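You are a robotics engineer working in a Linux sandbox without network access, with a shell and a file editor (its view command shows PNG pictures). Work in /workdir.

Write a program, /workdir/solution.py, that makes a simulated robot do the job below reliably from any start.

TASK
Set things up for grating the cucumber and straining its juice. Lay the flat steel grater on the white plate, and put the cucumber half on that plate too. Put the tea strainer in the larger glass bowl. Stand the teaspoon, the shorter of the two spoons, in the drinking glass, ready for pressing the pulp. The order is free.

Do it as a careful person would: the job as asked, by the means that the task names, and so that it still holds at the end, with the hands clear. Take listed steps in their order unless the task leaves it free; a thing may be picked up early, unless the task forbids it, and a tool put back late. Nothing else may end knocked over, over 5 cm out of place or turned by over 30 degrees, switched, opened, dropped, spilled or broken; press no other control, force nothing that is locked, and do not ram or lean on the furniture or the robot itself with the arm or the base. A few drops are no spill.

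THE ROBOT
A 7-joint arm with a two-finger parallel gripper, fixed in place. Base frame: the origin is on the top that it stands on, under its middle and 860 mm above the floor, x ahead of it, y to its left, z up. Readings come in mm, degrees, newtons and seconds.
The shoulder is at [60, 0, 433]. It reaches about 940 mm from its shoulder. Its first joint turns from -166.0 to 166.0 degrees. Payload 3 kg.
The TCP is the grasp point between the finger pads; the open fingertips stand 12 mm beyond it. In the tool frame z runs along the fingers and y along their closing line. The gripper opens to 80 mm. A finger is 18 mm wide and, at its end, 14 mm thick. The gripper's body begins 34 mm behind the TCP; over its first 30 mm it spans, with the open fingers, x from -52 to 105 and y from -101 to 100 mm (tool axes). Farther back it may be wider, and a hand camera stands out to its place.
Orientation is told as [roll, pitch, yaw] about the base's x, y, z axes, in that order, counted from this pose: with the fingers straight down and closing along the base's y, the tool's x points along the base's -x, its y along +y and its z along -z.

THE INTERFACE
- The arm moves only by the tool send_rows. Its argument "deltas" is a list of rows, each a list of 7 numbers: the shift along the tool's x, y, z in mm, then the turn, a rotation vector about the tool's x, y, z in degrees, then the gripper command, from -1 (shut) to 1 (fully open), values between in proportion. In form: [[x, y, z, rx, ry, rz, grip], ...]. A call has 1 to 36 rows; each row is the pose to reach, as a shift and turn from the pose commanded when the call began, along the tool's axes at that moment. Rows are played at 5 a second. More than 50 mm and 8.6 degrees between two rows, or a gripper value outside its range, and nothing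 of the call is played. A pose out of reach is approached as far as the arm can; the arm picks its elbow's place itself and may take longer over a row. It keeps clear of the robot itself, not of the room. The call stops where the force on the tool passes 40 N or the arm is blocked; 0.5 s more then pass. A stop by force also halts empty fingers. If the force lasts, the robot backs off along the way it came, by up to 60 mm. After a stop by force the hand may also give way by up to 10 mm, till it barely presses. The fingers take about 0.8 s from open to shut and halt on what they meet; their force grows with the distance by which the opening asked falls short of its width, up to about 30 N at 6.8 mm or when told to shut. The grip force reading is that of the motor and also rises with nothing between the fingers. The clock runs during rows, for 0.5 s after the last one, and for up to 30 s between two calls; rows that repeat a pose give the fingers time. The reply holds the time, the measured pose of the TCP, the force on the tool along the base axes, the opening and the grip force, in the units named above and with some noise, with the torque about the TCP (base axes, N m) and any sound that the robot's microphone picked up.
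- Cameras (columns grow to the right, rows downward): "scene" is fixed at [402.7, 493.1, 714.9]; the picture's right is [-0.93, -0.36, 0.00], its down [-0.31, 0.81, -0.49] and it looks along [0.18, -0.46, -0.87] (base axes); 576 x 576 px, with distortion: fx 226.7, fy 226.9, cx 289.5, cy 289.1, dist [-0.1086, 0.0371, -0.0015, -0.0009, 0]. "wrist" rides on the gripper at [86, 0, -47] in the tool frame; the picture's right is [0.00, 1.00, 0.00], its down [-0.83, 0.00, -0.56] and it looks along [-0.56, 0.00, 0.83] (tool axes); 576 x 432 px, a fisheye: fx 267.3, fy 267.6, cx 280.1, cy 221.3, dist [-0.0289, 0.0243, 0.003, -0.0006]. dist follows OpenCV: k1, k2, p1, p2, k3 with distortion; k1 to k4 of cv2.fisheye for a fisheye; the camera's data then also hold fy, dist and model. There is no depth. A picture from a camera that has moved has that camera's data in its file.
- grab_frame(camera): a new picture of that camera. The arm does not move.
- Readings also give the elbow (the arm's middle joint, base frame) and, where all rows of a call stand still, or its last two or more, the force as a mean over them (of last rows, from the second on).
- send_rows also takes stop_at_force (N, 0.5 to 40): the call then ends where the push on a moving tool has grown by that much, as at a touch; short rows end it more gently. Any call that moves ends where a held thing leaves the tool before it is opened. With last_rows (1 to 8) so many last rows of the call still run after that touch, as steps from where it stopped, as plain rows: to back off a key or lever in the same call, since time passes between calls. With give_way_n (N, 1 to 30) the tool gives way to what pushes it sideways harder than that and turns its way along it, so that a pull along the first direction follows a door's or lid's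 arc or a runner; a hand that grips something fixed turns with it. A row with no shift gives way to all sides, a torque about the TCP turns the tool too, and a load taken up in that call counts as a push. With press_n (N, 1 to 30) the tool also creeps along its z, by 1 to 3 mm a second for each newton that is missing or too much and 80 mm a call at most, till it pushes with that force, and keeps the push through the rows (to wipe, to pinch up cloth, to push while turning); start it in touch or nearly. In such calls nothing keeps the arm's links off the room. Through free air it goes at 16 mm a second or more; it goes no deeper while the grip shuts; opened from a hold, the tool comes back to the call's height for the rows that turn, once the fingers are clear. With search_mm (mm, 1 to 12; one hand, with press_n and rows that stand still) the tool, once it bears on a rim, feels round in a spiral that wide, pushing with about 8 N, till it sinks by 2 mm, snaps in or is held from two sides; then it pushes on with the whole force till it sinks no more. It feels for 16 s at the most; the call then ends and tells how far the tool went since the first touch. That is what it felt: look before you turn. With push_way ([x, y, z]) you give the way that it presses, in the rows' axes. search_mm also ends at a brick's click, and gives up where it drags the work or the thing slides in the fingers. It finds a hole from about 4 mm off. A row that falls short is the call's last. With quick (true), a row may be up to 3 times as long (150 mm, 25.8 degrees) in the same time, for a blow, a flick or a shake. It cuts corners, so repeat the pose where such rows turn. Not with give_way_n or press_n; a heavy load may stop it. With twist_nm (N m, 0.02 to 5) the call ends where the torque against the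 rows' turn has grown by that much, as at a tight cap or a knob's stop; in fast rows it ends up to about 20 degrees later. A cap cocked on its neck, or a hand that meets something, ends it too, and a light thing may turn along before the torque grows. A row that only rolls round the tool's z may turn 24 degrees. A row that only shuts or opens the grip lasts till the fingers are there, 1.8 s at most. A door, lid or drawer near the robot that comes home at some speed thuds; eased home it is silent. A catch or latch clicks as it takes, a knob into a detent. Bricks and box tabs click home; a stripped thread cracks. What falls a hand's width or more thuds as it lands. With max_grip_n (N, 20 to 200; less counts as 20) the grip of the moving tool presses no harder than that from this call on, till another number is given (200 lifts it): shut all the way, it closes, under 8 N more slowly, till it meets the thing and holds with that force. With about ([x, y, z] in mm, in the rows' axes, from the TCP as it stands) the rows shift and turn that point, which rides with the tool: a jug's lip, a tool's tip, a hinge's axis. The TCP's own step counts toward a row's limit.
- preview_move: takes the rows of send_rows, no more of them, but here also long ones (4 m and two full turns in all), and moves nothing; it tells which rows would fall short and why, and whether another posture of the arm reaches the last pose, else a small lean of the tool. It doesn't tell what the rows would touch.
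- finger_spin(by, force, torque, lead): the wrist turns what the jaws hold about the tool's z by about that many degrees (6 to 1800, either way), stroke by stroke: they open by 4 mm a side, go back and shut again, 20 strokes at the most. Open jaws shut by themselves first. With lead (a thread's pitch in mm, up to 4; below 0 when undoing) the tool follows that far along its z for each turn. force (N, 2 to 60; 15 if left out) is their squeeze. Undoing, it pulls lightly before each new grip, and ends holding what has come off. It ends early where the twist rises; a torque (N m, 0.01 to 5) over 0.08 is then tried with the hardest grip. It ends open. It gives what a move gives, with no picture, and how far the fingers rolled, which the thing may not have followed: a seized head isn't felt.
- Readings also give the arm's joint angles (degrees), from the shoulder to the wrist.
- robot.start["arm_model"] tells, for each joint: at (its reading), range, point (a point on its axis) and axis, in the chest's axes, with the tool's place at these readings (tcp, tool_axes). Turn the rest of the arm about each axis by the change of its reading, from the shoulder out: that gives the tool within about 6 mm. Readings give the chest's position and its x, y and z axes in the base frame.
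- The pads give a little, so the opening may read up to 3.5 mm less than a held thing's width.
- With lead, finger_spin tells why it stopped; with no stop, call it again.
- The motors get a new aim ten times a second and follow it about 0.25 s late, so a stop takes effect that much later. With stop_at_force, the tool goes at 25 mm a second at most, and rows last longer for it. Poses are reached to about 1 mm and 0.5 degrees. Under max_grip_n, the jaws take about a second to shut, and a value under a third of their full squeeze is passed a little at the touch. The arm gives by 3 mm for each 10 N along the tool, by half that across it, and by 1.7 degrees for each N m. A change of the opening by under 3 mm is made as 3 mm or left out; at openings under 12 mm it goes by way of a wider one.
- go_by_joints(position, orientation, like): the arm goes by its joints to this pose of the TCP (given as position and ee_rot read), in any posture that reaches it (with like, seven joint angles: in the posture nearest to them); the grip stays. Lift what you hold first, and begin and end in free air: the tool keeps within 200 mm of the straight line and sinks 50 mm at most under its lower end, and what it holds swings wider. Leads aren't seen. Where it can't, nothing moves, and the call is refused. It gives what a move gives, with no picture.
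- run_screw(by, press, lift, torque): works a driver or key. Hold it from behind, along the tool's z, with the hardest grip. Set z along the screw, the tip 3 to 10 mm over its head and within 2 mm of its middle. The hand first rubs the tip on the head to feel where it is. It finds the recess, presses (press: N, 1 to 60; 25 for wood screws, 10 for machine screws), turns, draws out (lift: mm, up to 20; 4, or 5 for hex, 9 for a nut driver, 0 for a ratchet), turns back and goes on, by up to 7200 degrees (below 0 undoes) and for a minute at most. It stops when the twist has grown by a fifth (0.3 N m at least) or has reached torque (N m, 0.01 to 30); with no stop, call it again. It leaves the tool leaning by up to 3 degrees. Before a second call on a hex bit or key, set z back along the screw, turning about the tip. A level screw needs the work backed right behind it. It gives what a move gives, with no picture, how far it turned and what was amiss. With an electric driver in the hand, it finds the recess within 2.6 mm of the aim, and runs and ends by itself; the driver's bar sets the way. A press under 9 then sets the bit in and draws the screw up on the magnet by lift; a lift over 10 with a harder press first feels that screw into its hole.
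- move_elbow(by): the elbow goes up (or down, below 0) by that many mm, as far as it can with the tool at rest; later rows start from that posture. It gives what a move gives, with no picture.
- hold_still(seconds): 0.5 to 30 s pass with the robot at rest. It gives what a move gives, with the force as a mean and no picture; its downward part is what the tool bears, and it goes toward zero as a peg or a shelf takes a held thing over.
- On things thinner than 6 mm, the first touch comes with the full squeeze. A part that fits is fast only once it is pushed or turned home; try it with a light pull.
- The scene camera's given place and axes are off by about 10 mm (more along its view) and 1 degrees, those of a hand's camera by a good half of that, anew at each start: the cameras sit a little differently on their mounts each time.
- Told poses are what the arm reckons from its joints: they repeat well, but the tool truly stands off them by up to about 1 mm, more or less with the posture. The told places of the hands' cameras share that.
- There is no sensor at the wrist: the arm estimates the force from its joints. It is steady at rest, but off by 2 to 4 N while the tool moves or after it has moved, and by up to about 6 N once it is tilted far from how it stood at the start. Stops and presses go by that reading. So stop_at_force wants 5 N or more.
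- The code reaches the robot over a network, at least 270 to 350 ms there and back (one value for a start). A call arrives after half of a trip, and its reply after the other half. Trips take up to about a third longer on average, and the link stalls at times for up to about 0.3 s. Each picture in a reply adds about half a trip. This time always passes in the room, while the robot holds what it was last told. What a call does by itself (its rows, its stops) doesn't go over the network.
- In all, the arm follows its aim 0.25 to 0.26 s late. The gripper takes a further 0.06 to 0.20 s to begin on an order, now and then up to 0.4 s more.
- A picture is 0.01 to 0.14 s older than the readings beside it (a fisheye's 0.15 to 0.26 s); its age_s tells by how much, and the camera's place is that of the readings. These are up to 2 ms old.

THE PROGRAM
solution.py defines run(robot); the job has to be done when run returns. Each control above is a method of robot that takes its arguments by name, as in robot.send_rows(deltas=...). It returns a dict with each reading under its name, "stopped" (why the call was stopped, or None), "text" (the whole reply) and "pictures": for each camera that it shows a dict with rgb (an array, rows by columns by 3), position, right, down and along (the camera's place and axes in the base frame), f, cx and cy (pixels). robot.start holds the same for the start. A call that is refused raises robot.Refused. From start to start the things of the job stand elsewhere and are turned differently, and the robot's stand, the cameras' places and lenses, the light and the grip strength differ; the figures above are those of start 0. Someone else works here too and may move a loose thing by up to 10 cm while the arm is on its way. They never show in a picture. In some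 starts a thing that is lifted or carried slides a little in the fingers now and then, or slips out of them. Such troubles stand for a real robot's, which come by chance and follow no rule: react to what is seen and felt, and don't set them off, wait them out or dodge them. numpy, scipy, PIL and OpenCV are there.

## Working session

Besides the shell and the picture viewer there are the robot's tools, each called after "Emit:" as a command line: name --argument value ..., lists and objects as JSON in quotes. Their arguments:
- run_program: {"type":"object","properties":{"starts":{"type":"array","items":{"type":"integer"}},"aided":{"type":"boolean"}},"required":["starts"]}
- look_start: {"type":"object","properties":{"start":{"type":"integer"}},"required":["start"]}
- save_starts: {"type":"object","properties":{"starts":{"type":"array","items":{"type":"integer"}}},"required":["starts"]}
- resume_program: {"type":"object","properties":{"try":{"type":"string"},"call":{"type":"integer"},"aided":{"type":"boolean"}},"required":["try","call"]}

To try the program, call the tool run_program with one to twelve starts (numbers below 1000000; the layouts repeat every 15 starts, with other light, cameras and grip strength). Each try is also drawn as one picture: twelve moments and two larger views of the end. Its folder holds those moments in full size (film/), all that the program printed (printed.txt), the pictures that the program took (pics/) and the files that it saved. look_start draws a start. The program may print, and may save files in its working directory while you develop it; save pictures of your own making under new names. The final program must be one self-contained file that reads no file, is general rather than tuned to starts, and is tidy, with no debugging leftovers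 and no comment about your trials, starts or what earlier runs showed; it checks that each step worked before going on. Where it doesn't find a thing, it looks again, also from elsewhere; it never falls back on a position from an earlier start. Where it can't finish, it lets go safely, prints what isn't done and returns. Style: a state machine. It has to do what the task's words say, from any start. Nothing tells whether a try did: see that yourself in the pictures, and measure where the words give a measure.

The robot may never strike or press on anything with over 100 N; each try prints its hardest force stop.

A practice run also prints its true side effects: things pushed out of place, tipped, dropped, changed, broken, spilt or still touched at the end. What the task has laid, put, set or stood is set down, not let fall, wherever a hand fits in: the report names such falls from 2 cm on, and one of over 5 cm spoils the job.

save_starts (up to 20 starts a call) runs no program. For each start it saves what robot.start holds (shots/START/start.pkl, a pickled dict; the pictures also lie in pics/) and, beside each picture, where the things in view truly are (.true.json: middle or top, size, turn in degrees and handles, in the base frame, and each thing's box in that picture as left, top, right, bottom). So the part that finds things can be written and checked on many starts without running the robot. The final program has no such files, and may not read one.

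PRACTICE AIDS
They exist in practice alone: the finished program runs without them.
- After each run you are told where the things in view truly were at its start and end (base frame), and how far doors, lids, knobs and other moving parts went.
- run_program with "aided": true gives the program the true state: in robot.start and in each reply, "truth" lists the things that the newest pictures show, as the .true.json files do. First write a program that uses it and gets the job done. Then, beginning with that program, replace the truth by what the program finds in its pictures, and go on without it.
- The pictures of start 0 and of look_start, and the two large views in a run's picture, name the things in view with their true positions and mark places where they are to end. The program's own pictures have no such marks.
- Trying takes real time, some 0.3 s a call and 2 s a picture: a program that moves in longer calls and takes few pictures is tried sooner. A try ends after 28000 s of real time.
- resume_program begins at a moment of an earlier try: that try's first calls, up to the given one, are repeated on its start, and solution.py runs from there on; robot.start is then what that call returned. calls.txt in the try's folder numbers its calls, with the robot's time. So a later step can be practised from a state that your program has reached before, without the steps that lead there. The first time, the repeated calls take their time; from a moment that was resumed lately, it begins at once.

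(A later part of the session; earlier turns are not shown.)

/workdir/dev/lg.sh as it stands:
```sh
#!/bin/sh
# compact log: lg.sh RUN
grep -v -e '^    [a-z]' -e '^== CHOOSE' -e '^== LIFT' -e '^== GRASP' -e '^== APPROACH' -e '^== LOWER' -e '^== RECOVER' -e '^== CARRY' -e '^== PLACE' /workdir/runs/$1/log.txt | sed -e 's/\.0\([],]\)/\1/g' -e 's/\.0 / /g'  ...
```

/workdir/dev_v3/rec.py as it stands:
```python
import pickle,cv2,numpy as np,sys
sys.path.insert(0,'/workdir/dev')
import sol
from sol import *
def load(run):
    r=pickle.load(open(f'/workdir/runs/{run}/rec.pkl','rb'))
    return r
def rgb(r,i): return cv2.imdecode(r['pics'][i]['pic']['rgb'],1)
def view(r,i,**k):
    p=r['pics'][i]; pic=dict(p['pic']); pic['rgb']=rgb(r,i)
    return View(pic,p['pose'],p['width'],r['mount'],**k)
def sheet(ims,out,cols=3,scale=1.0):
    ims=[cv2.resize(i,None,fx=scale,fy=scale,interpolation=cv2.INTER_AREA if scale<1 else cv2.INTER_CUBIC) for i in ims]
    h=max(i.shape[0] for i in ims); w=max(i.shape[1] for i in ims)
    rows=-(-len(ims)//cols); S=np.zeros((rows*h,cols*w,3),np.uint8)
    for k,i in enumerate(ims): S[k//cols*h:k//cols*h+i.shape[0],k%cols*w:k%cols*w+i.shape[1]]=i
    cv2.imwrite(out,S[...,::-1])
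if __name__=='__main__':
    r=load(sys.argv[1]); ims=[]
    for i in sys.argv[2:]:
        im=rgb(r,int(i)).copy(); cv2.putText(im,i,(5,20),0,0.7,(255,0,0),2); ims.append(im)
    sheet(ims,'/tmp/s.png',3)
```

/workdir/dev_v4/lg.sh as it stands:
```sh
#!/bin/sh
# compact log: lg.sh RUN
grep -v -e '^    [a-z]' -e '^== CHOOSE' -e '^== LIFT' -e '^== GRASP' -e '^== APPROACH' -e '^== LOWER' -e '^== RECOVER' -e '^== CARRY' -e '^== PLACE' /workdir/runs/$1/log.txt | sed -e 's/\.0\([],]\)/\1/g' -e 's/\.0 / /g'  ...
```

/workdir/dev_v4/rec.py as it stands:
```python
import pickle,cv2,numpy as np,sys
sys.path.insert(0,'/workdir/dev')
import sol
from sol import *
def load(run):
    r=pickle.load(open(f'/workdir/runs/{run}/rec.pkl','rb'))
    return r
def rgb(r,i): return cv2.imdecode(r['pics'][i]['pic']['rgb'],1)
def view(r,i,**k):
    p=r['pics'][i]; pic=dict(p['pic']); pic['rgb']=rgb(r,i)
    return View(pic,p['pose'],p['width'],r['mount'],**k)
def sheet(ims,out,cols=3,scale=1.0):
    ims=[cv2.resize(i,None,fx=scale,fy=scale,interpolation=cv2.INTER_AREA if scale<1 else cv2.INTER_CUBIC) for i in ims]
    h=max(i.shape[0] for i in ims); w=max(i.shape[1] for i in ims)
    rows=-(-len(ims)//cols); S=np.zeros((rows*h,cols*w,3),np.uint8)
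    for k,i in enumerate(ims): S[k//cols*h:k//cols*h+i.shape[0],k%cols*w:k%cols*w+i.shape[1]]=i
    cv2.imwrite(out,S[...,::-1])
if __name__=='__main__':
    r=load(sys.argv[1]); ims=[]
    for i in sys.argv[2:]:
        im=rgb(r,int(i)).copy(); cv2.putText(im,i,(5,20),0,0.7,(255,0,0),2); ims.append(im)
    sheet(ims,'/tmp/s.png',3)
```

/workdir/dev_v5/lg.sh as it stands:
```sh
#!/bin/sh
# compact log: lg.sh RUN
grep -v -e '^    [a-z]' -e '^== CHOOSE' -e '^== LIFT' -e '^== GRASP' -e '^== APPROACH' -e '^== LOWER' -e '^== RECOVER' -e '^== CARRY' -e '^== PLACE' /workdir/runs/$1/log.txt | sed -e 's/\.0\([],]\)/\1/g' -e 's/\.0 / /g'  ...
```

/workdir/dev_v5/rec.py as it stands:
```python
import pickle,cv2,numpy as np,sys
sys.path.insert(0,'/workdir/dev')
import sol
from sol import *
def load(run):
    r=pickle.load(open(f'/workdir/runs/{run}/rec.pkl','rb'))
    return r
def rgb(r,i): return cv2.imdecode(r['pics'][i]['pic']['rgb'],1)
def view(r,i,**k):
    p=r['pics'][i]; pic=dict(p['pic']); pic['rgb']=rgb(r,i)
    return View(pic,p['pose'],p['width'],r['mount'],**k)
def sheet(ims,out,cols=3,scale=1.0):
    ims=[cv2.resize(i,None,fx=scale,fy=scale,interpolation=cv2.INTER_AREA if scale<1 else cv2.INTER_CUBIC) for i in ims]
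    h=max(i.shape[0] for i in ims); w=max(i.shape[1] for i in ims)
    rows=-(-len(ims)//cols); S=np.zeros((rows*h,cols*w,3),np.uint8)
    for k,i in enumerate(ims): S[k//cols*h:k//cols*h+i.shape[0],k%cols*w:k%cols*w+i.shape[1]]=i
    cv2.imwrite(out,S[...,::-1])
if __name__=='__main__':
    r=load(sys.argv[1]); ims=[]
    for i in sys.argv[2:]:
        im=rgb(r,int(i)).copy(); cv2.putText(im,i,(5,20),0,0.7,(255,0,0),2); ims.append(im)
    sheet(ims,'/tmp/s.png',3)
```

```bash
cd /workdir/dev && ./lg.sh 021_start45 | head -230; sed -n 255,280p s5_models.py
```

```text
== ORIENT  call 0 t 0
 table [549,287,0] 0.25 1.59
== SURVEY  call 10 t 18
== LOCATE grater call 37 t 60
 find plate score 0.90 [458,290,0] true [462,289,11] err 3.8 pic 18 views 2
 find grater score 0.71 [730,51,2] y82 t0 true [730,50,2] y81 t0 err 1 pic 20 views 2
 plan 1.7 DELIVER [32,0,2] 66 0 a0 b0 cam- [9,52,-2,92,3,36,-77] 
 track grater score 0.68 seen 0.71 rival 0.69 at 2 [731,52,2] y82 t0 true [730,50,2] y81 t0 err 2.3 pic 21
== DESCEND grater call 48 t 104
 (truth: grater [730,50,2] -> [714,123,2] tilt 0 tcp [736,84,96] )
 track grater score 0.02 seen 0.71 rival 0.67 at 72 [721,45,2] y84 t0 true [714,123,2] y81 t0 err 78.5 pic 22
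DESCEND: the grater has moved
== LOCATE grater call 53 t 112
 find plate score 0.93 [460,290,0] true [462,289,11] err 2.1 pic 24 views 2
 find grater score 0.80 [714,124,2] y82 t0 true [714,123,2] y81 t0 err 1 pic 26 views 2
 find grater score 0.73 [714,124,2] y82 t0 true [714,123,2] y81 t0 err 1.1 pic 28 views 2
 plan 2.4 DELIVER [65,0,2] 66 0 a0 b-0 cam- [18,53,-2,90,3,37,-68] 
 track grater score 0.51 seen 0.73 rival 0.54 at 2 [714,126,2] y80 t0 true [714,123,2] y81 t0 err 2.9 pic 29
== DESCEND grater call 68 t 140
 track grater score 0.50 seen 0.73 rival 0.50 at 1 [715,125,2] y82 t0 true [714,123,2] y81 t0 err 2.6 pic 30
 !! send_rows call 74 stopped in row 7: force changed by as much as was aske [725,190,13] w 80.1
 down off [0.3,0,2.1] F [-0.2,0,-0.1] w 80.1 gf 0.0
 shut off [0.4,0.2,2.1] F [0.2,0.4,-0.6] w 64 gf 21.0
 hold w 64 n 38 present 0.54 best 0.54 [0,0,0]  [713,126,84] y80 t0 true [714,122,84] y81 t0 err 4.1 pic 32
 placing 0.2 DELIVER [503,264,18] y120 t4  tool tilt 4 way [[615,360,99],[615,360,51],[470,321,51],[470,321,24]] shows True
 route shrink 0 [[616,176,153],[615,360,99]]
 hold w 64 n 38 present 0.38 best 0.44 [2,0,-2]  [648,302,93] y120 t4 true [650,300,88] y120 t1 err 3.4 pic 33
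 track plate score 0.34 seen 0.93 rival 0.34 at 4 [456,290,0] true [462,289,11] err 5.6 pic 33
 !! send_rows call 83 practice drop [554,344,50] w 0.0
LOWER: the grater has slipped out
== LOCATE grater call 86 t 175
 find plate score 0.81 [460,291,0] true [462,289,11] err 2.3 pic 35 views 2
 propped grater score 0.43 (flat 0.23) [596,294,14] y109 t16 true [598,293,14] y108 t23 err 2.6 pic 38
 propped grater score 0.43 (flat 0.43) [596,294,14] y109 t16 true [598,293,14] y108 t23 err 2.3 pic 38
 find grater score 0.45 [596,294,14] y108 t21 true [598,293,14] y108 t23 err 1.9 pic 38 views 3
 plan 7.9 DELIVER [32,0,2] 66 0 a-15 b-13 cam- [36,48,-1,96,-15,49,-63] 
 track grater score 0.61 seen 0.45 rival 0.61 at 2 [597,296,14] y108 t21 true [598,293,14] y108 t23 err 3.4 pic 39
== DESCEND grater call 99 t 227
 track grater score 0.43 seen 0.45 rival 0.43 at 1 [596,297,14] y108 t21 true [598,293,14] y108 t23 err 4.1 pic 40
 !! send_rows call 105 stopped in row 7: force changed by as much as was aske [588,327,21] w 79.9
 down off [0.6,0.1,2.5] F [-0.5,0.3,1] w 79.9 gf 0.0
 (truth: grater [598,293,14] -> [610,299,15] tilt 25 tcp [588,327,21] )
 (truth: plate [462,289,11] -> [470,292,11] tilt 0 tcp [588,327,21] )
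 shut off [1,1.4,10.2] F [-5.8,-2.4,20.7] w 36.1 gf 20.3
GRASP: the fingers missed the grater
 (truth: grater [610,299,15] -> [615,301,13] tilt 21 tcp [588,328,29] )
== LOCATE grater call 109 t 251
 find plate score 0.75 [472,295,0] true [474,294,11] err 2.1 pic 42 views 2
 propped grater score 0.26 (flat 0.25) [614,303,9] y109 t15 true [615,301,13] y109 t21 err 1.9 pic 45
 propped grater score 0.43 (flat 0.25) [614,303,12] y109 t16 true [615,301,13] y109 t21 err 2.5 pic 45
 find grater score 0.45 [614,303,13] y109 t19 true [615,301,13] y109 t21 err 2.4 pic 45 views 3
 plan 6.5 PARK [-62,0,2] 30 0 a1 b-8 cam- [22,48,1,95,-1,47,-86] 
 track grater score 0.54 seen 0.45 rival 0.55 at 2 [615,301,13] y110 t19 true [615,301,13] y109 t21 err 0.4 pic 46
== DESCEND grater call 123 t 304
 track grater score 0.50 seen 0.45 rival 0.50 at 1 [614,302,13] y110 t19 true [615,301,13] y109 t21 err 1.5 pic 47
 !! send_rows call 129 stopped in row 6: force changed by as much as was aske [637,244,20] w 49.7
 down off [1,0.4,4] F [-0.9,1.3,1.2] w 49.7 gf 0.0
 shut off [-0.2,0.4,3.7] F [0.1,1.1,-0.4] w 28.6 gf 20.8
 !! send_rows call 133 stopped in row 5: the held thing left the tool [640,245,68] w 0.0
LIFT: the grater has slipped out
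== LOCATE grater call 136 t 326
 find plate score 0.77 [473,295,0] true [474,294,11] err 1.2 pic 50 views 2
 propped grater score 0.44 (flat 0.27) [612,303,13] y106 t16 true [613,301,13] y106 t21 err 2.3 pic 53
 propped grater score 0.44 (flat 0.44) [612,303,13] y106 t16 true [613,301,13] y106 t21 err 2.2 pic 53
 find grater score 0.47 [612,302,14] y106 t21 true [613,301,13] y106 t21 err 1.6 pic 53 views 3
 plan 6.2 PARK [-62,0,2] 30 0 a0 b-8 cam- [20,48,3,95,-1,49,-83] 
 track grater score 0.57 seen 0.47 rival 0.57 at 3 [614,301,14] y105 t21 true [613,301,13] y106 t21 err 1.4 pic 54
== DESCEND grater call 149 t 377
 track grater score 0.51 seen 0.47 rival 0.51 at 1 [614,300,14] y106 t21 true [613,301,13] y106 t21 err 1.3 pic 55
 !! send_rows call 155 stopped in row 5: force changed by as much as was aske [632,241,21] w 50.2
 down off [0.4,0,4.2] F [-0.4,0.2,1.4] w 50.2 gf 0.1
 shut off [0.3,0,4.2] F [-1.2,0,0.9] w 28.8 gf 21.1
 !! send_rows call 159 stopped in row 5: the held thing left the tool [638,243,76] w 0.0
LIFT: the grater has slipped out
== LOCATE grater call 162 t 399
 find plate score 0.83 [473,295,0] true [474,294,11] err 1 pic 58 views 2
 propped grater score 0.41 (flat 0.22) [608,306,13] y105 t16 true [611,305,13] y105 t22 err 2.9 pic 61
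 propped grater score 0.41 (flat 0.41) [608,306,14] y105 t16 true [611,305,13] y105 t22 err 2.8 pic 61
 find grater score 0.43 [609,307,15] y104 t21 true [611,305,13] y105 t22 err 2.7 pic 61 views 3
 plan 6.1 PARK [-62,0,2] 30 0 a1 b-4 cam- [22,51,1,89,2,57,-83] 
 track grater score 0.54 seen 0.43 rival 0.55 at 4 [611,304,15] y104 t21 true [611,305,13] y105 t22 err 0.9 pic 62
== DESCEND grater call 175 t 450
 track grater score 0.55 seen 0.43 rival 0.55 at 0 [611,304,15] y105 t21 true [611,305,13] y105 t22 err 0.9 pic 63
 !! send_rows call 181 stopped in row 6: force changed by as much as was aske [628,244,23] w 49.9
 down off [0.5,0,4.8] F [-2.1,1,0.6] w 49.9 gf 0.1
 shut off [0.1,-0.1,4.8] F [-0.1,2.2,0.5] w 29 gf 21.6
 !! send_rows call 185 stopped in row 4: the held thing left the tool [635,246,67] w 0.0
LIFT: the grater has slipped out
== LOCATE cucumber half call 188 t 472
 find plate score 0.84 [473,295,0] true [474,294,11] err 0.9 pic 66 views 2
 find cucumber half score 0.98 [566,-62,19] y-125 t0 true [565,-62,19] y-127 t3 err 1.3 pic 68 views 2
 plan 0.4 DELIVER [8,0,21] 38 0 a-0 b0 cam+ [-11,31,2,133,-5,16,-60] 
 track cucumber half score 0.87 seen 0.98 rival 0.87 at 2 [567,-60,19] y-128 t0 true [565,-62,19] y-127 t3 err 3.1 pic 69
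== DESCEND cucumber half call 199 t 490
 track cucumber half score 0.67 seen 0.98 rival 0.69 at 14 [564,-65,19] y-132 t0 true [565,-62,19] y-127 t3 err 3.4 pic 70
 down off [-0,-0.1,0.5] F [-1.3,-0.9,1.7] w 66 gf 0.0
 shut off [-0.1,-0.1,0.4] F [-1.3,-0.9,1.8] w 37.6 gf 20.6
 placing 0.1 DELIVER [496,255,26] y-90 t0  tool tilt 0 way [[556,143,65],[556,143,55],[496,247,55],[496,247,28]] shows True
 route shrink 0 [[556,143,65]]
 track plate score 0.43 seen 0.84 rival 0.43 at 5 [469,297,0] true [474,294,11] err 6.1 pic 73
 track plate score 0.41 seen 0.84 rival 0.41 at 6 [472,293,0] true [474,294,11] err 2.7 pic 74
 down off [-0.4,0.3,0.2] F [-0.5,0.3,1.4] w 37.4 gf 20.6
== CHECK cucumber half call 218 t 524
 find plate score 0.84 [473,295,0] true [474,294,11] err 1.1 pic 76 views 2
 placed cucumber half score 0.98 met True [494,254,25] y-90 t0 true [492,252,25] y-90 t3 err 2.6 pic 76
== LOCATE tea strainer call 223 t 531
 find large bowl score 0.16 [203,460,0] true [203,461,35] err 0.6 pic 78 views 2
 find large bowl score 0.15 [-90,396,0] true [203,461,35] err 300.3 pic 80 views 2
 find large bowl score 0.17 [-94,536,0] true [203,461,35] err 306.1 pic 82 views 2
The large bowl is not where it was thought to be.
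== SURVEY tea strainer call 237 t 552
== LOCATE tea strainer call 259 t 583
 find large bowl score 0.12 [202,461,0] true [203,461,35] err 1.1 pic 95 views 2
 find large bowl score 0.13 [-85,425,0] true [203,461,35] err 289.9 pic 97 views 2
 find large bowl score 0.16 [-92,542,0] true [203,461,35] err 305.9 pic 99 views 2
 find large bowl score 0.13 [929,580,0] true [203,461,35] err 735.4 pic 101 views 2
The large bowl is not where it was thought to be.
== SURVEY tea strainer call 278 t 640
== LOCATE tea strainer call 304 t 678
 find large bowl score 0.14 [202,461,0] true [203,461,35] err 0.9 pic 116 views 2
 find large bowl score 0.12 [981,206,0] true [203,461,35] err 818.3 pic 118 views 2
 find large bowl score 0.14 [1070,206,0] true [203,461,35] err 903.9 pic 120 views 2
 find large bowl score 0.11 [225,176,0] true [203,461,35] err 286.1 pic 122 views 2
The large bowl is not where it was thought to be.
== SURVEY tea strainer call 323 t 738
== LOCATE tea strainer call 345 t 771
 find large bowl score 0.14 [202,461,0] true [203,461,35] err 1.1 pic 135 views 2
 find large bowl score 0.13 [982,200,0] true [203,461,35] err 821.6 pic 137 views 2
 find large bowl score 0.12 [1075,220,0] true [203,461,35] err 904.4 pic 139 views 2
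 find large bowl score 0.13 [929,579,0] true [203,461,35] err 735.6 pic 141 views 2
The large bowl is not where it was thought to be.
== SURVEY tea strainer call 363 t 827
== LOCATE tea strainer call 389 t 864
 find large bowl score 0.51 [203,461,0] true [203,461,35] err 0.3 pic 156 views 2
 find tea strainer score 0.71 [420,100,24] y-177 t0 true [421,100,24] y-177 t0 err 1.1 pic 158 views 2
 plan 1.4 DELIVER [-10,0,22] 17 0 a15 b-0 cam- [8,24,6,144,1,26,-170] 
 track tea strainer score 0.64 seen 0.71 rival 0.63 at 1 [420,101,24] y-177 t0 true [421,100,24] y-177 t0 err 1.1 pic 159
== DESCEND tea strainer call 401 t 912
 track tea strainer score 0.31 seen 0.71 rival 0.33 at 2 [422,100,24] y-177 t0 true [421,100,24] y-177 t0 err 1.2 pic 160
 down off [-0.3,0.3,0.2] F [0,-0.5,0.7] w 36.3 gf 0.1
 shut off [-0.2,0.3,0.2] F [-0.1,-0.5,0.8] w 17.4 gf 21.0
 hold w 17.4 n 30 present 0.79 best 0.79 [0,0,0]  [431,101,109] y-177 t0 true [432,101,109] y-177 t1 err 0.6 pic 162
 placing 0.7 DELIVER [210,501,57] y-100 t33  tool tilt 18 way [[296,363,153],[296,363,134],[211,510,134],[211,510,60]] shows True
 route shrink 0 None
 route shrink 45 [[395,196,162],[296,363,153]]
 !! go_by_joints call 413 practice drop [395,196,162] w 0.0
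CARRY: the tea strainer has slipped out
== LOCATE tea strainer call 415 t 941
 find large bowl score 0.51 [203,462,0] true [203,461,35] err 0.5 pic 164 views 2
 placed tea strainer score 0.12 met True [187,495,56] y-67 t34 true [410,208,25] y-136 t3 err 363.6 pic 164
 propped tea strainer score 0.47 (flat 0.38) [409,208,27] y-137 t3 true [410,208,25] y-136 t3 err 0.6 pic 167
 find tea strainer score 0.47 [409,208,27] y-137 t3 true [410,208,25] y-136 t3 err 0.6 pic 167 views 3
 plan 10.6 DELIVER [-45,0,13] 17 0 a-12 b8 cam- [42,30,-7,152,1,-17,-189] 
 track tea strainer score 0.64 seen 0.47 rival 0.64 at 3 [407,206,27] y-136 t3 true [410,208,25] y-136 t3 err 3.4 pic 168
== DESCEND tea strainer call 429 t 987
 track tea strainer score 0.34 seen 0.47 rival 0.34 at 1 [408,205,27] y-136 t3 true [410,208,25] y-136 t3 err 3.7 pic 169
 down off [-0.2,0.2,1.7] F [0.2,1.2,4.9] w 35.9 gf 0.0
 shut off [-0.2,0.3,1.8] F [0.9,2,1.1] w 17.2 gf 20.6
 (truth: cucumber half [492,252,25] -> [504,252,25] tilt 36 tcp [440,238,24] )
 !! send_rows call 439 stopped in row 7: the held thing left the tool [430,234,100] w 0.0
LIFT: the tea strainer has slipped out
== LOCATE teaspoon call 442 t 1010
 find drinking glass score 0.82 [780,323,0] true [780,324,46] err 0.6 pic 172 views 2
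 find teaspoon score 0.75 [823,25,7] y-88 t0 true [823,24,7] y-89 t0 err 0.6 pic 174 views 2
 plan 3.4 DELIVER [-48,0,3] 7 0 a15 b0 cam+ [10,70,-1,56,-17,57,-73] 
 track teaspoon score 0.62 seen 0.75 rival 0.63 at 1 [823,25,7] y-88 t0 true [823,24,7] y-89 t0 err 0.7 pic 175
== DESCEND teaspoon call 454 t 1031
 track teaspoon score 0.58 seen 0.75 rival 0.58 at 1 [823,25,7] y-88 t0 true [823,24,7] y-89 t0 err 1.2 pic 176
 !! send_rows call 460 stopped in row 7: force changed by as much as was aske [822,73,14] w 24.2
 down off [0.6,0.5,1.9] F [1.1,0.2,0.5] w 24.2 gf 0.0
 shut off [0.6,0.5,1.9] F [1.6,0.1,0] w 8.4 gf 21.1
 hold w 8.4 n 37 present 0.62 best 0.78 [2,0,-4]  [821,35,90] y-89 t0 true [821,35,90] y-90 t2 err 0.4 pic 178
 placing 1 DELIVER [791,330,72] y-150 t61  tool tilt 46 way [[690,307,227],[690,307,212],[806,338,212],[806,338,118]] shows True
 route shrink 0 None
 route shrink 45 [[781,214,273],[690,307,227]]
 hold w 8.4 n 37 present 0.59 best 0.67 [2,0,-4]  [675,298,181] y-150 t61 true [675,299,180] y-152 t61 err 0.6 pic 179
 track drinking glass score 0.43 seen 0.82 rival 0.18 at 119 [780,322,0] true [780,324,46] err 1.6 pic 179
 !! send_rows call 469 practice drop [734,317,212] w 0.0
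LOWER: the teaspoon has slipped out
== LOCATE teaspoon call 472 t 1066
 find drinking glass score 0.77 [780,325,0] true [780,324,46] err 0.8 pic 181 views 2
 placed teaspoon score 0.48 met True [774,319,65] y65 t56 true [745,384,8] y-106 t176 err 71.5 pic 181
 propped teaspoon score 0.30 (flat 0.29) [745,385,7] y-106 t177 true [745,384,8] y-106 t176 err 1.5 pic 184
 propped teaspoon score 0.30 (flat 0.29) [745,385,7] y-106 t177 true [745,384,8] y-106 t176 err 1.5 pic 184
 find teaspoon score 0.29 [745,385,8] y-106 t176 true [745,384,8] y-106 t176 err 0.9 pic 184 views 3
 propped teaspoon score 0.36 (flat 0.36) [745,385,7] y-106 t177 true [745,384,8] y-106 t176 err 0.9 pic 187
 propped teaspoon score 0.36 (flat 0.36) [745,385,7] y-106 t177 true [745,384,8] y-106 t176 err 0.8 pic 187
 find teaspoon score 0.36 [745,384,8] y-106 t176 true [745,384,8] y-106 t176 err 0.5 pic 187 views 3
 plan inf DRAG [0,0,0] 0 0 a166 b-34 cam+ [39,63,-7,73,-45,38,-78] ([4,0,-3],[-70,-26,0])
 track teaspoon score 0.27 seen 0.36 rival 0.27 at 1 [745,385,8] y-106 t176 true [745,384,8] y-106 t176 err 1.2 pic 188
== DESCEND teaspoon call 491 t 1160
 track teaspoon score 0.21 seen 0.36 rival 0.22 at 6 [744,385,8] y-107 t176 true [745,384,8] y-106 t176 err 1.3 pic 189
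 down off [0.5,0,0.6] F [-0.3,0.1,2.5] w 0 gf 16.6
== DRAG teaspoon call 497 t 1172
 (truth: teaspoon [745,385,5] -> [677,361,5] tilt 173 tcp [744,380,18] )
 down off [-67.5,-24,0.2] F [5.3,2.9,12.2] w 0 gf 16.5
== LOCATE teaspoon call 499 t 1179
 find drinking glass score 0.81 [780,324,0] true [780,324,46] err 0.6 pic 191 views 2
 placed teaspoon score 0.51 met True [776,317,69] y68 t57 true [674,359,8] y-105 t176 err 110.4 pic 191
 propped teaspoon score 0.51 (flat 0.51) [673,360,8] y-106 t175 true [674,359,8] y-105 t176 err 1.3 pic 194
 find teaspoon score 0.51 [673,360,8] y-106 t176 true [674,359,8] y-105 t176 err 1.3 pic 194 views 3
 plan 3.2 DELIVER [-48,0,3] 7 0 a161 b-8 cam+ [39,70,-3,54,-13,64,-29] 
 track teaspoon score 0.46 seen 0.51 rival 0.46 at 0 [673,360,8] y-106 t176 true [674,359,8] y-105 t176 err 1.2 pic 195
== DESCEND teaspoon call 513 t 1213
 track teaspoon score 0.44 seen 0.51 rival 0.44 at 0 [673,360,8] y-106 t176 true [674,359,8] y-105 t176 err 1.1 pic 196
 !! send_rows call 519 stopped in row 6: force changed by as much as was aske [686,405,18] w 23.5
 down off [0.3,-0.2,2.3] F [-0.7,0.3,1.2] w 23.5 gf 0.5
 shut off [0.3,-0.1,2.3] F [-0.4,0.5,0.3] w 8.4 gf 20.7
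 hold w 8.4 n 31 present 0.47 best 0.57 [2,2,-12]  [670,372,90] y-106 t176 true [671,371,91] y-105 t176 err 1.5 pic 198
 placing 0.9 DELIVER [787,328,75] y-150 t119  tool tilt 42 way [[703,336,226],[703,336,211],[803,336,211],[803,336,120]] shows True
 route shrink 0 [[663,419,94],[692,275,210],[703,336,226]]
 hold w 8.6 n 31 present 0.27 best 0.42 [10,-2,-16] SLID [690,329,171] y-141 t103 true [691,328,178] y-147 t114 err 1 pic 199
The teaspoon has slid in the fingers.
 placing 0.4 DELIVER [787,328,75] y-150 t119  tool tilt 26 way [[713,341,233],[713,341,215],[813,341,215],[813,341,124]] shows True
 route shrink 0 [[632,134,227],[713,341,233]]
 hold w 8.6 n 31 present 0.51 best 0.50 [6,0,-14]  [687,328,183] y-150 t119 true [690,328,191] y-151 t130 err 3 pic 200
 track drinking glass score 0.43 seen 0.81 rival 0.44 at 1 [781,323,0] true [780,324,46] err 1.6 pic 200
 track drinking glass score 0.58 seen 0.81 rival 0.58 at 1 [779,322,0] true [780,324,46] err 1.9 pic 201
 down off [0.2,-0.1,-0.7] F [0.2,1.2,0.5] w 8.6 gf 21.4
 (truth: teaspoon [792,327,81] -> [794,328,66] tilt 133 tcp [814,340,123] )
== CHECK teaspoon call 537 t 1259
 find drinking glass score 0.76 [779,325,0] true [780,324,46] err 1.6 pic 203 views 2
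 placed teaspoon score 0.97 met True [791,329,68] y-152 t134 true [794,328,66] y-151 t133 err 2.9 pic 203
== LOCATE grater call 544 t 1269
 find plate score 0.77 [473,295,0] true [474,293,11] err 2.6 pic 205 views 2
 propped grater score 0.38 (flat 0.19) [608,306,15] y104 t16 true [611,305,13] y104 t22 err 3.2 pic 208
 propped grater score 0.38 (flat 0.38) [608,306,15] y104 t16 true [611,305,13] y104 t22 err 3.2 pic 208
 find grater score 0.41 [609,306,15] y104 t22 true [611,305,13] y104 t22 err 2.5 pic 208 views 3
 plan 5.9 PARK [-62,0,2] 30 0 a1 b-4 cam- [22,51,0,89,3,58,-83] 
 track grater score 0.56 seen 0.41 rival 0.56 at 4 [612,304,15] y104 t22 true [611,305,13] y104 t22 err 1.5 pic 209

def grater_places():
    """The blade's end on the plate's floor and the handle on its rim, to one side to leave room."""
    yaw, side = combinations(range(0, 360, 15), (-24, 24))
    return frame(yaw=yaw) @ frame(np.column_stack([0 * side - 44, side, 0 * side + PLATE_FLOOR + 9]), 0, 4.2), 0 * yaw


def cucumber_places():
    way, out, yaw = combinations(range(0, 360, 20), (46, 54, 60), range(0, 360, 30))
    return frame(unit(way) * out[:, None] + PLATE_FLOOR * UP, way + yaw), (out - 46) / 50


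def strainer_places():
    """The basket on the bowl's floor and the handle on its rim.

    A strainer that has turned over is stood in steeply, to sink the right way round, or else laid in as it is.
    """
    ways = [(3, 35.5, 18.5, 0, 0), (3, 35.5, 40, 0, 4), (0, 43, 60, 0, 7), (0, 48, 75, 0, 8), (-2, 24, 27, 180, 30)]
    out, height, lean, roll, costs, yaw = np.array([(*way, yaw) for way in ways for yaw in range(0, 360, 10)]).T
    baskets = np.column_stack([out, 0 * out, BOWL_FLOOR + height])
    return frame(yaw=yaw) @ frame(baskets, 0, lean, roll) @ RIM_LEVEL, costs


def teaspoon_places():
    """The tip on the glass's floor, the handle leaning toward the rim, best as far as it will lean by itself."""
    way, lean, spin = combinations(range(0, 360, 30), (4, 12, 21, 27, 32), range(0, 360, 30))
```

```bash
cd /workdir/dev && ./lg.sh 021_start45 | tail -n +231 | grep -v -e track -e propped -e route | cut -c1-140 | head -90; python rec.py 021_start45 77 78 94 95 155 156
```

```text
== DESCEND grater call 557 t 1321
 !! send_rows call 563 stopped in row 6: force changed by as much as was aske [629,244,24] w 49.9
 down off [0.9,0.4,5.3] F [0.4,0.7,1.5] w 49.9 gf 0.0
 shut off [0.6,-0.9,5.1] F [0.7,0.2,-0.7] w 29 gf 20.7
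 hold w 29 n 29 present 0.55 best 0.55 [0,0,0]  [625,308,94] y104 t23 true [623,308,93] y103 t22 err 1.6 pic 212
 placing 1.5 PARK [600,58,3] y30 t0  tool tilt 4 way [[544,27,85],[544,27,10]] shows True
 hold w 29 n 29 present 0.61 best 0.68 [0,2,0]  [601,58,77] y30 t0 true [600,59,74] y31 t0 err 1.4 pic 213
 !! send_rows call 573 stopped in row 8: force changed by as much as was aske [545,27,14] w 29.0
 down off [0.3,-0.7,4.1] F [-0.2,-0.2,0.2] w 29 gf 20.8
== LOCATE grater call 576 t 1360
 find plate score 0.86 [472,295,0] true [474,293,11] err 3.1 pic 215 views 2
 placed grater score 0.50 met False [602,62,-2] y31 t2 true [600,59,2] y31 t0 err 3.5 pic 215
 find grater score 0.78 [601,60,2] y32 t0 true [600,59,2] y31 t0 err 1.3 pic 218 views 3
 plan 2.3 PARK [65,0,2] 66 0 a0 b0 cam- [9,42,0,112,1,26,-23] 
== DESCEND grater call 591 t 1398
 down off [0.7,-0.5,1.9] F [-2.3,-0.9,3.9] w 80.1 gf 0.0
 !! send_rows call 599 stopped in row 1: force passed its limit at 40 N (the  [657,92,13] w 71.5
 shut off [1,-0.8,2] F [1.5,1.5,-0.5] w 64.2 gf 20.8
 hold w 64.2 n 29 present 0.52 best 0.55 [0,-2,0]  [599,60,85] y32 t0 true [600,59,85] y31 t0 err 1.2 pic 222
 placing 0.2 PARK [600,58,2] y30 t0  tool tilt 0 way [[657,90,88],[657,90,13]] shows False
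 hold w 64.2 n 29 present 0.54 best 0.57 [0,-2,0]  [600,57,77] y30 t0 true [600,57,77] y30 t0 err 0.2 pic 223
 down off [-0.2,-0.5,0] F [-1.4,-0.3,1.3] w 64.2 gf 20.9
== LOCATE grater call 608 t 1430
 find plate score 0.86 [472,294,0] true [474,293,11] err 2.6 pic 225 views 2
 placed grater score 0.75 met False [599,59,4] y32 t2 true [600,57,2] y30 t0 err 2.7 pic 225
 find grater score 0.78 [600,58,2] y30 t0 true [600,57,2] y30 t0 err 1 pic 228 views 3
 plan 2.4 PARK [65,0,2] 66 0 a0 b-0 cam- [7,42,1,112,-2,26,-20] 
== DESCEND grater call 623 t 1469
 !! send_rows call 629 stopped in row 7: force changed by as much as was aske [659,91,13] w 80.1
 down off [-0,-0.3,2.1] F [-0.1,0.8,1.8] w 80.1 gf 0.1
 shut off [-0,-0.4,2] F [-0.1,0.6,1.6] w 64 gf 21.4
 hold w 64 n 34 present 0.50 best 0.54 [4,-2,-2]  [602,59,85] y29 t0 true [599,57,85] y29 t0 err 4.2 pic 232
 placing 0.2 PARK [600,58,2] y30 t0  tool tilt 0 way [[656,90,88],[656,90,13]] shows False
 hold w 64 n 34 present 0.48 best 0.51 [4,-2,0]  [600,57,78] y30 t0 true [597,55,78] y30 t0 err 3.7 pic 233
 down off [-0.8,-0.5,-0.3] F [-0.9,-0.1,-0.5] w 64 gf 22.0
== LOCATE grater call 639 t 1500
 find plate score 0.84 [472,294,0] true [474,293,11] err 2.7 pic 235 views 2
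 placed grater score 0.75 met False [596,57,3] y32 t2 true [597,55,2] y30 t0 err 2.2 pic 235
 find grater score 0.75 [597,56,2] y31 t0 true [597,55,2] y30 t0 err 1.3 pic 238 views 3
 plan 2.4 PARK [65,0,2] 66 0 a0 b-0 cam- [9,42,-1,113,1,25,-23] 
== DESCEND grater call 654 t 1539
 down off [0.6,-0.4,2] F [-0.4,0.3,5.5] w 79.6 gf 0.0
 shut off [0.7,-0.8,2.1] F [-0.6,1.2,0.4] w 64.2 gf 21.2
 hold w 64.2 n 33 present 0.45 best 0.51 [0,-2,0]  [596,55,85] y31 t0 true [596,55,85] y30 t0 err 0.5 pic 242
 placing 0.2 PARK [600,58,2] y30 t0  tool tilt 0 way [[657,90,88],[657,90,13]] shows False
 hold w 64.2 n 33 present 0.50 best 0.52 [0,-2,-2]  [600,58,78] y30 t0 true [599,57,78] y29 t0 err 1.3 pic 243
 down off [-0.5,-0.3,-0.3] F [-0.3,-0.5,1.6] w 64.2 gf 21.1
== LOCATE grater call 670 t 1570
 find plate score 0.87 [472,294,0] true [474,293,11] err 2.5 pic 245 views 2
 placed grater score 0.76 met False [598,60,4] y31 t2 true [599,57,2] y29 t0 err 3.1 pic 245
 find grater score 0.76 [599,58,2] y30 t0 true [599,57,2] y29 t0 err 0.7 pic 248 views 3
 plan 2.4 PARK [65,0,2] 66 0 a0 b-0 cam- [7,42,1,112,-2,26,-20] 
== DESCEND grater call 685 t 1611
 down off [0.5,-0.8,1.9] F [-1.5,-1.6,5.3] w 79.9 gf 0.0
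 shut off [0.4,-1.8,2.1] F [0.4,-0.3,0.7] w 64.2 gf 21.5
 hold w 64.2 n 32 present 0.53 best 0.55 [0,-2,0]  [599,58,85] y30 t0 true [598,57,85] y29 t0 err 1.3 pic 252
 placing 0.2 PARK [600,58,2] y30 t0  tool tilt 0 way [[656,89,88],[656,89,13]] shows False
 hold w 64.2 n 32 present 0.51 best 0.55 [0,-2,0]  [600,57,77] y30 t0 true [600,56,77] y29 t0 err 1.1 pic 253
 down off [0,-0.6,0.2] F [1.3,-0.5,1.8] w 64 gf 20.6
== LOCATE grater call 701 t 1642
 find plate score 0.86 [472,294,0] true [474,293,11] err 2.6 pic 255 views 2
 placed grater score 0.76 met False [598,58,4] y32 t2 true [599,56,2] y30 t0 err 2.6 pic 255
 find grater score 0.78 [599,57,2] y31 t0 true [599,56,2] y30 t0 err 0.8 pic 258 views 3
 plan 2.4 PARK [65,0,2] 66 0 a0 b0 cam- [7,42,2,112,-3,26,-20] 
== DESCEND grater call 716 t 1683
 !! send_rows call 722 stopped in row 7: force changed by as much as was aske [656,87,13] w 79.9
 down off [0.1,-0.6,2.1] F [-2.2,0.5,1.9] w 79.9 gf 0.0
 shut off [0.2,-0.7,2.1] F [-1.6,0.1,1.5] w 64.2 gf 20.8
 hold w 64.2 n 33 present 0.48 best 0.51 [0,-2,-2]  [599,56,85] y31 t0 true [599,56,85] y30 t0 err 0.6 pic 262
 placing 0.2 PARK [600,58,2] y30 t0  tool tilt 0 way [[656,90,88],[656,90,13]] shows False
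 hold w 64.2 n 33 present 0.50 best 0.53 [0,-2,0]  [600,57,78] y31 t0 true [600,57,78] y30 t0 err 0.2 pic 263
 down off [-0,-0.4,0] F [-2,-0.1,0.2] w 64.2 gf 20.4
== LOCATE tea strainer call 732 t 1714
 find large bowl score 0.24 [203,461,0] true [203,461,35] err 0.5 pic 265 views 2
 placed tea strainer score 0.05 met True [165,459,59] y7 t35 true [417,216,25] y-135 t3 err 350.1 pic 265
 find tea strainer score 0.53 [416,215,24] y-134 t0 true [417,216,25] y-135 t3 err 1.3 pic 268 views 3
 plan 7.5 DELIVER [-25,0,18] 17 0 a0 b-0 cam- [27,27,3,145,-10,8,-186] 
== DESCEND tea strainer call 747 t 1768
 down off [0.4,0.2,0.9] F [-1.7,0.2,4.2] w 36.3 gf 0.0
 shut off [0.4,0.3,1.1] F [-0.8,0.7,1.3] w 17.4 gf 20.9
 hold w 17.4 n 27 present 0.61 best 0.69 [0,0,-4]  [417,217,108] y-135 t0 true [416,216,109] y-135 t3 err 1.2 pic 272
 placing 5.6 DELIVER [178,440,72] y40 t54  tool tilt 54 way [[262,329,192],[262,329,162],[163,428,162],[163,428,90]] shows True
 hold w 17.4 n 27 present 0.54 best 0.55 [0,0,-2]  [277,341,174] y41 t54 true [279,343,173] y41 t57 err 2.4 pic 273
 down off [0.2,0.5,0.9] F [-0.4,-1.8,2.8] w 17.4 gf 21.3
 (truth: tea strainer [181,443,73] -> [175,435,57] tilt 33 tcp [164,429,90] )
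== CHECK tea strainer call 767 t 1810
 find large bowl score 0.33 [203,461,0] true [203,461,35] err 0.1 pic 275 views 2
 placed tea strainer score 0.78 met True [175,435,58] y42 t34 true [175,435,57] y41 t33 err 0.6 pic 275
== REVIEW tea strainer call 772 t 1817
== CHECK cucumber half call 772 t 1817
```

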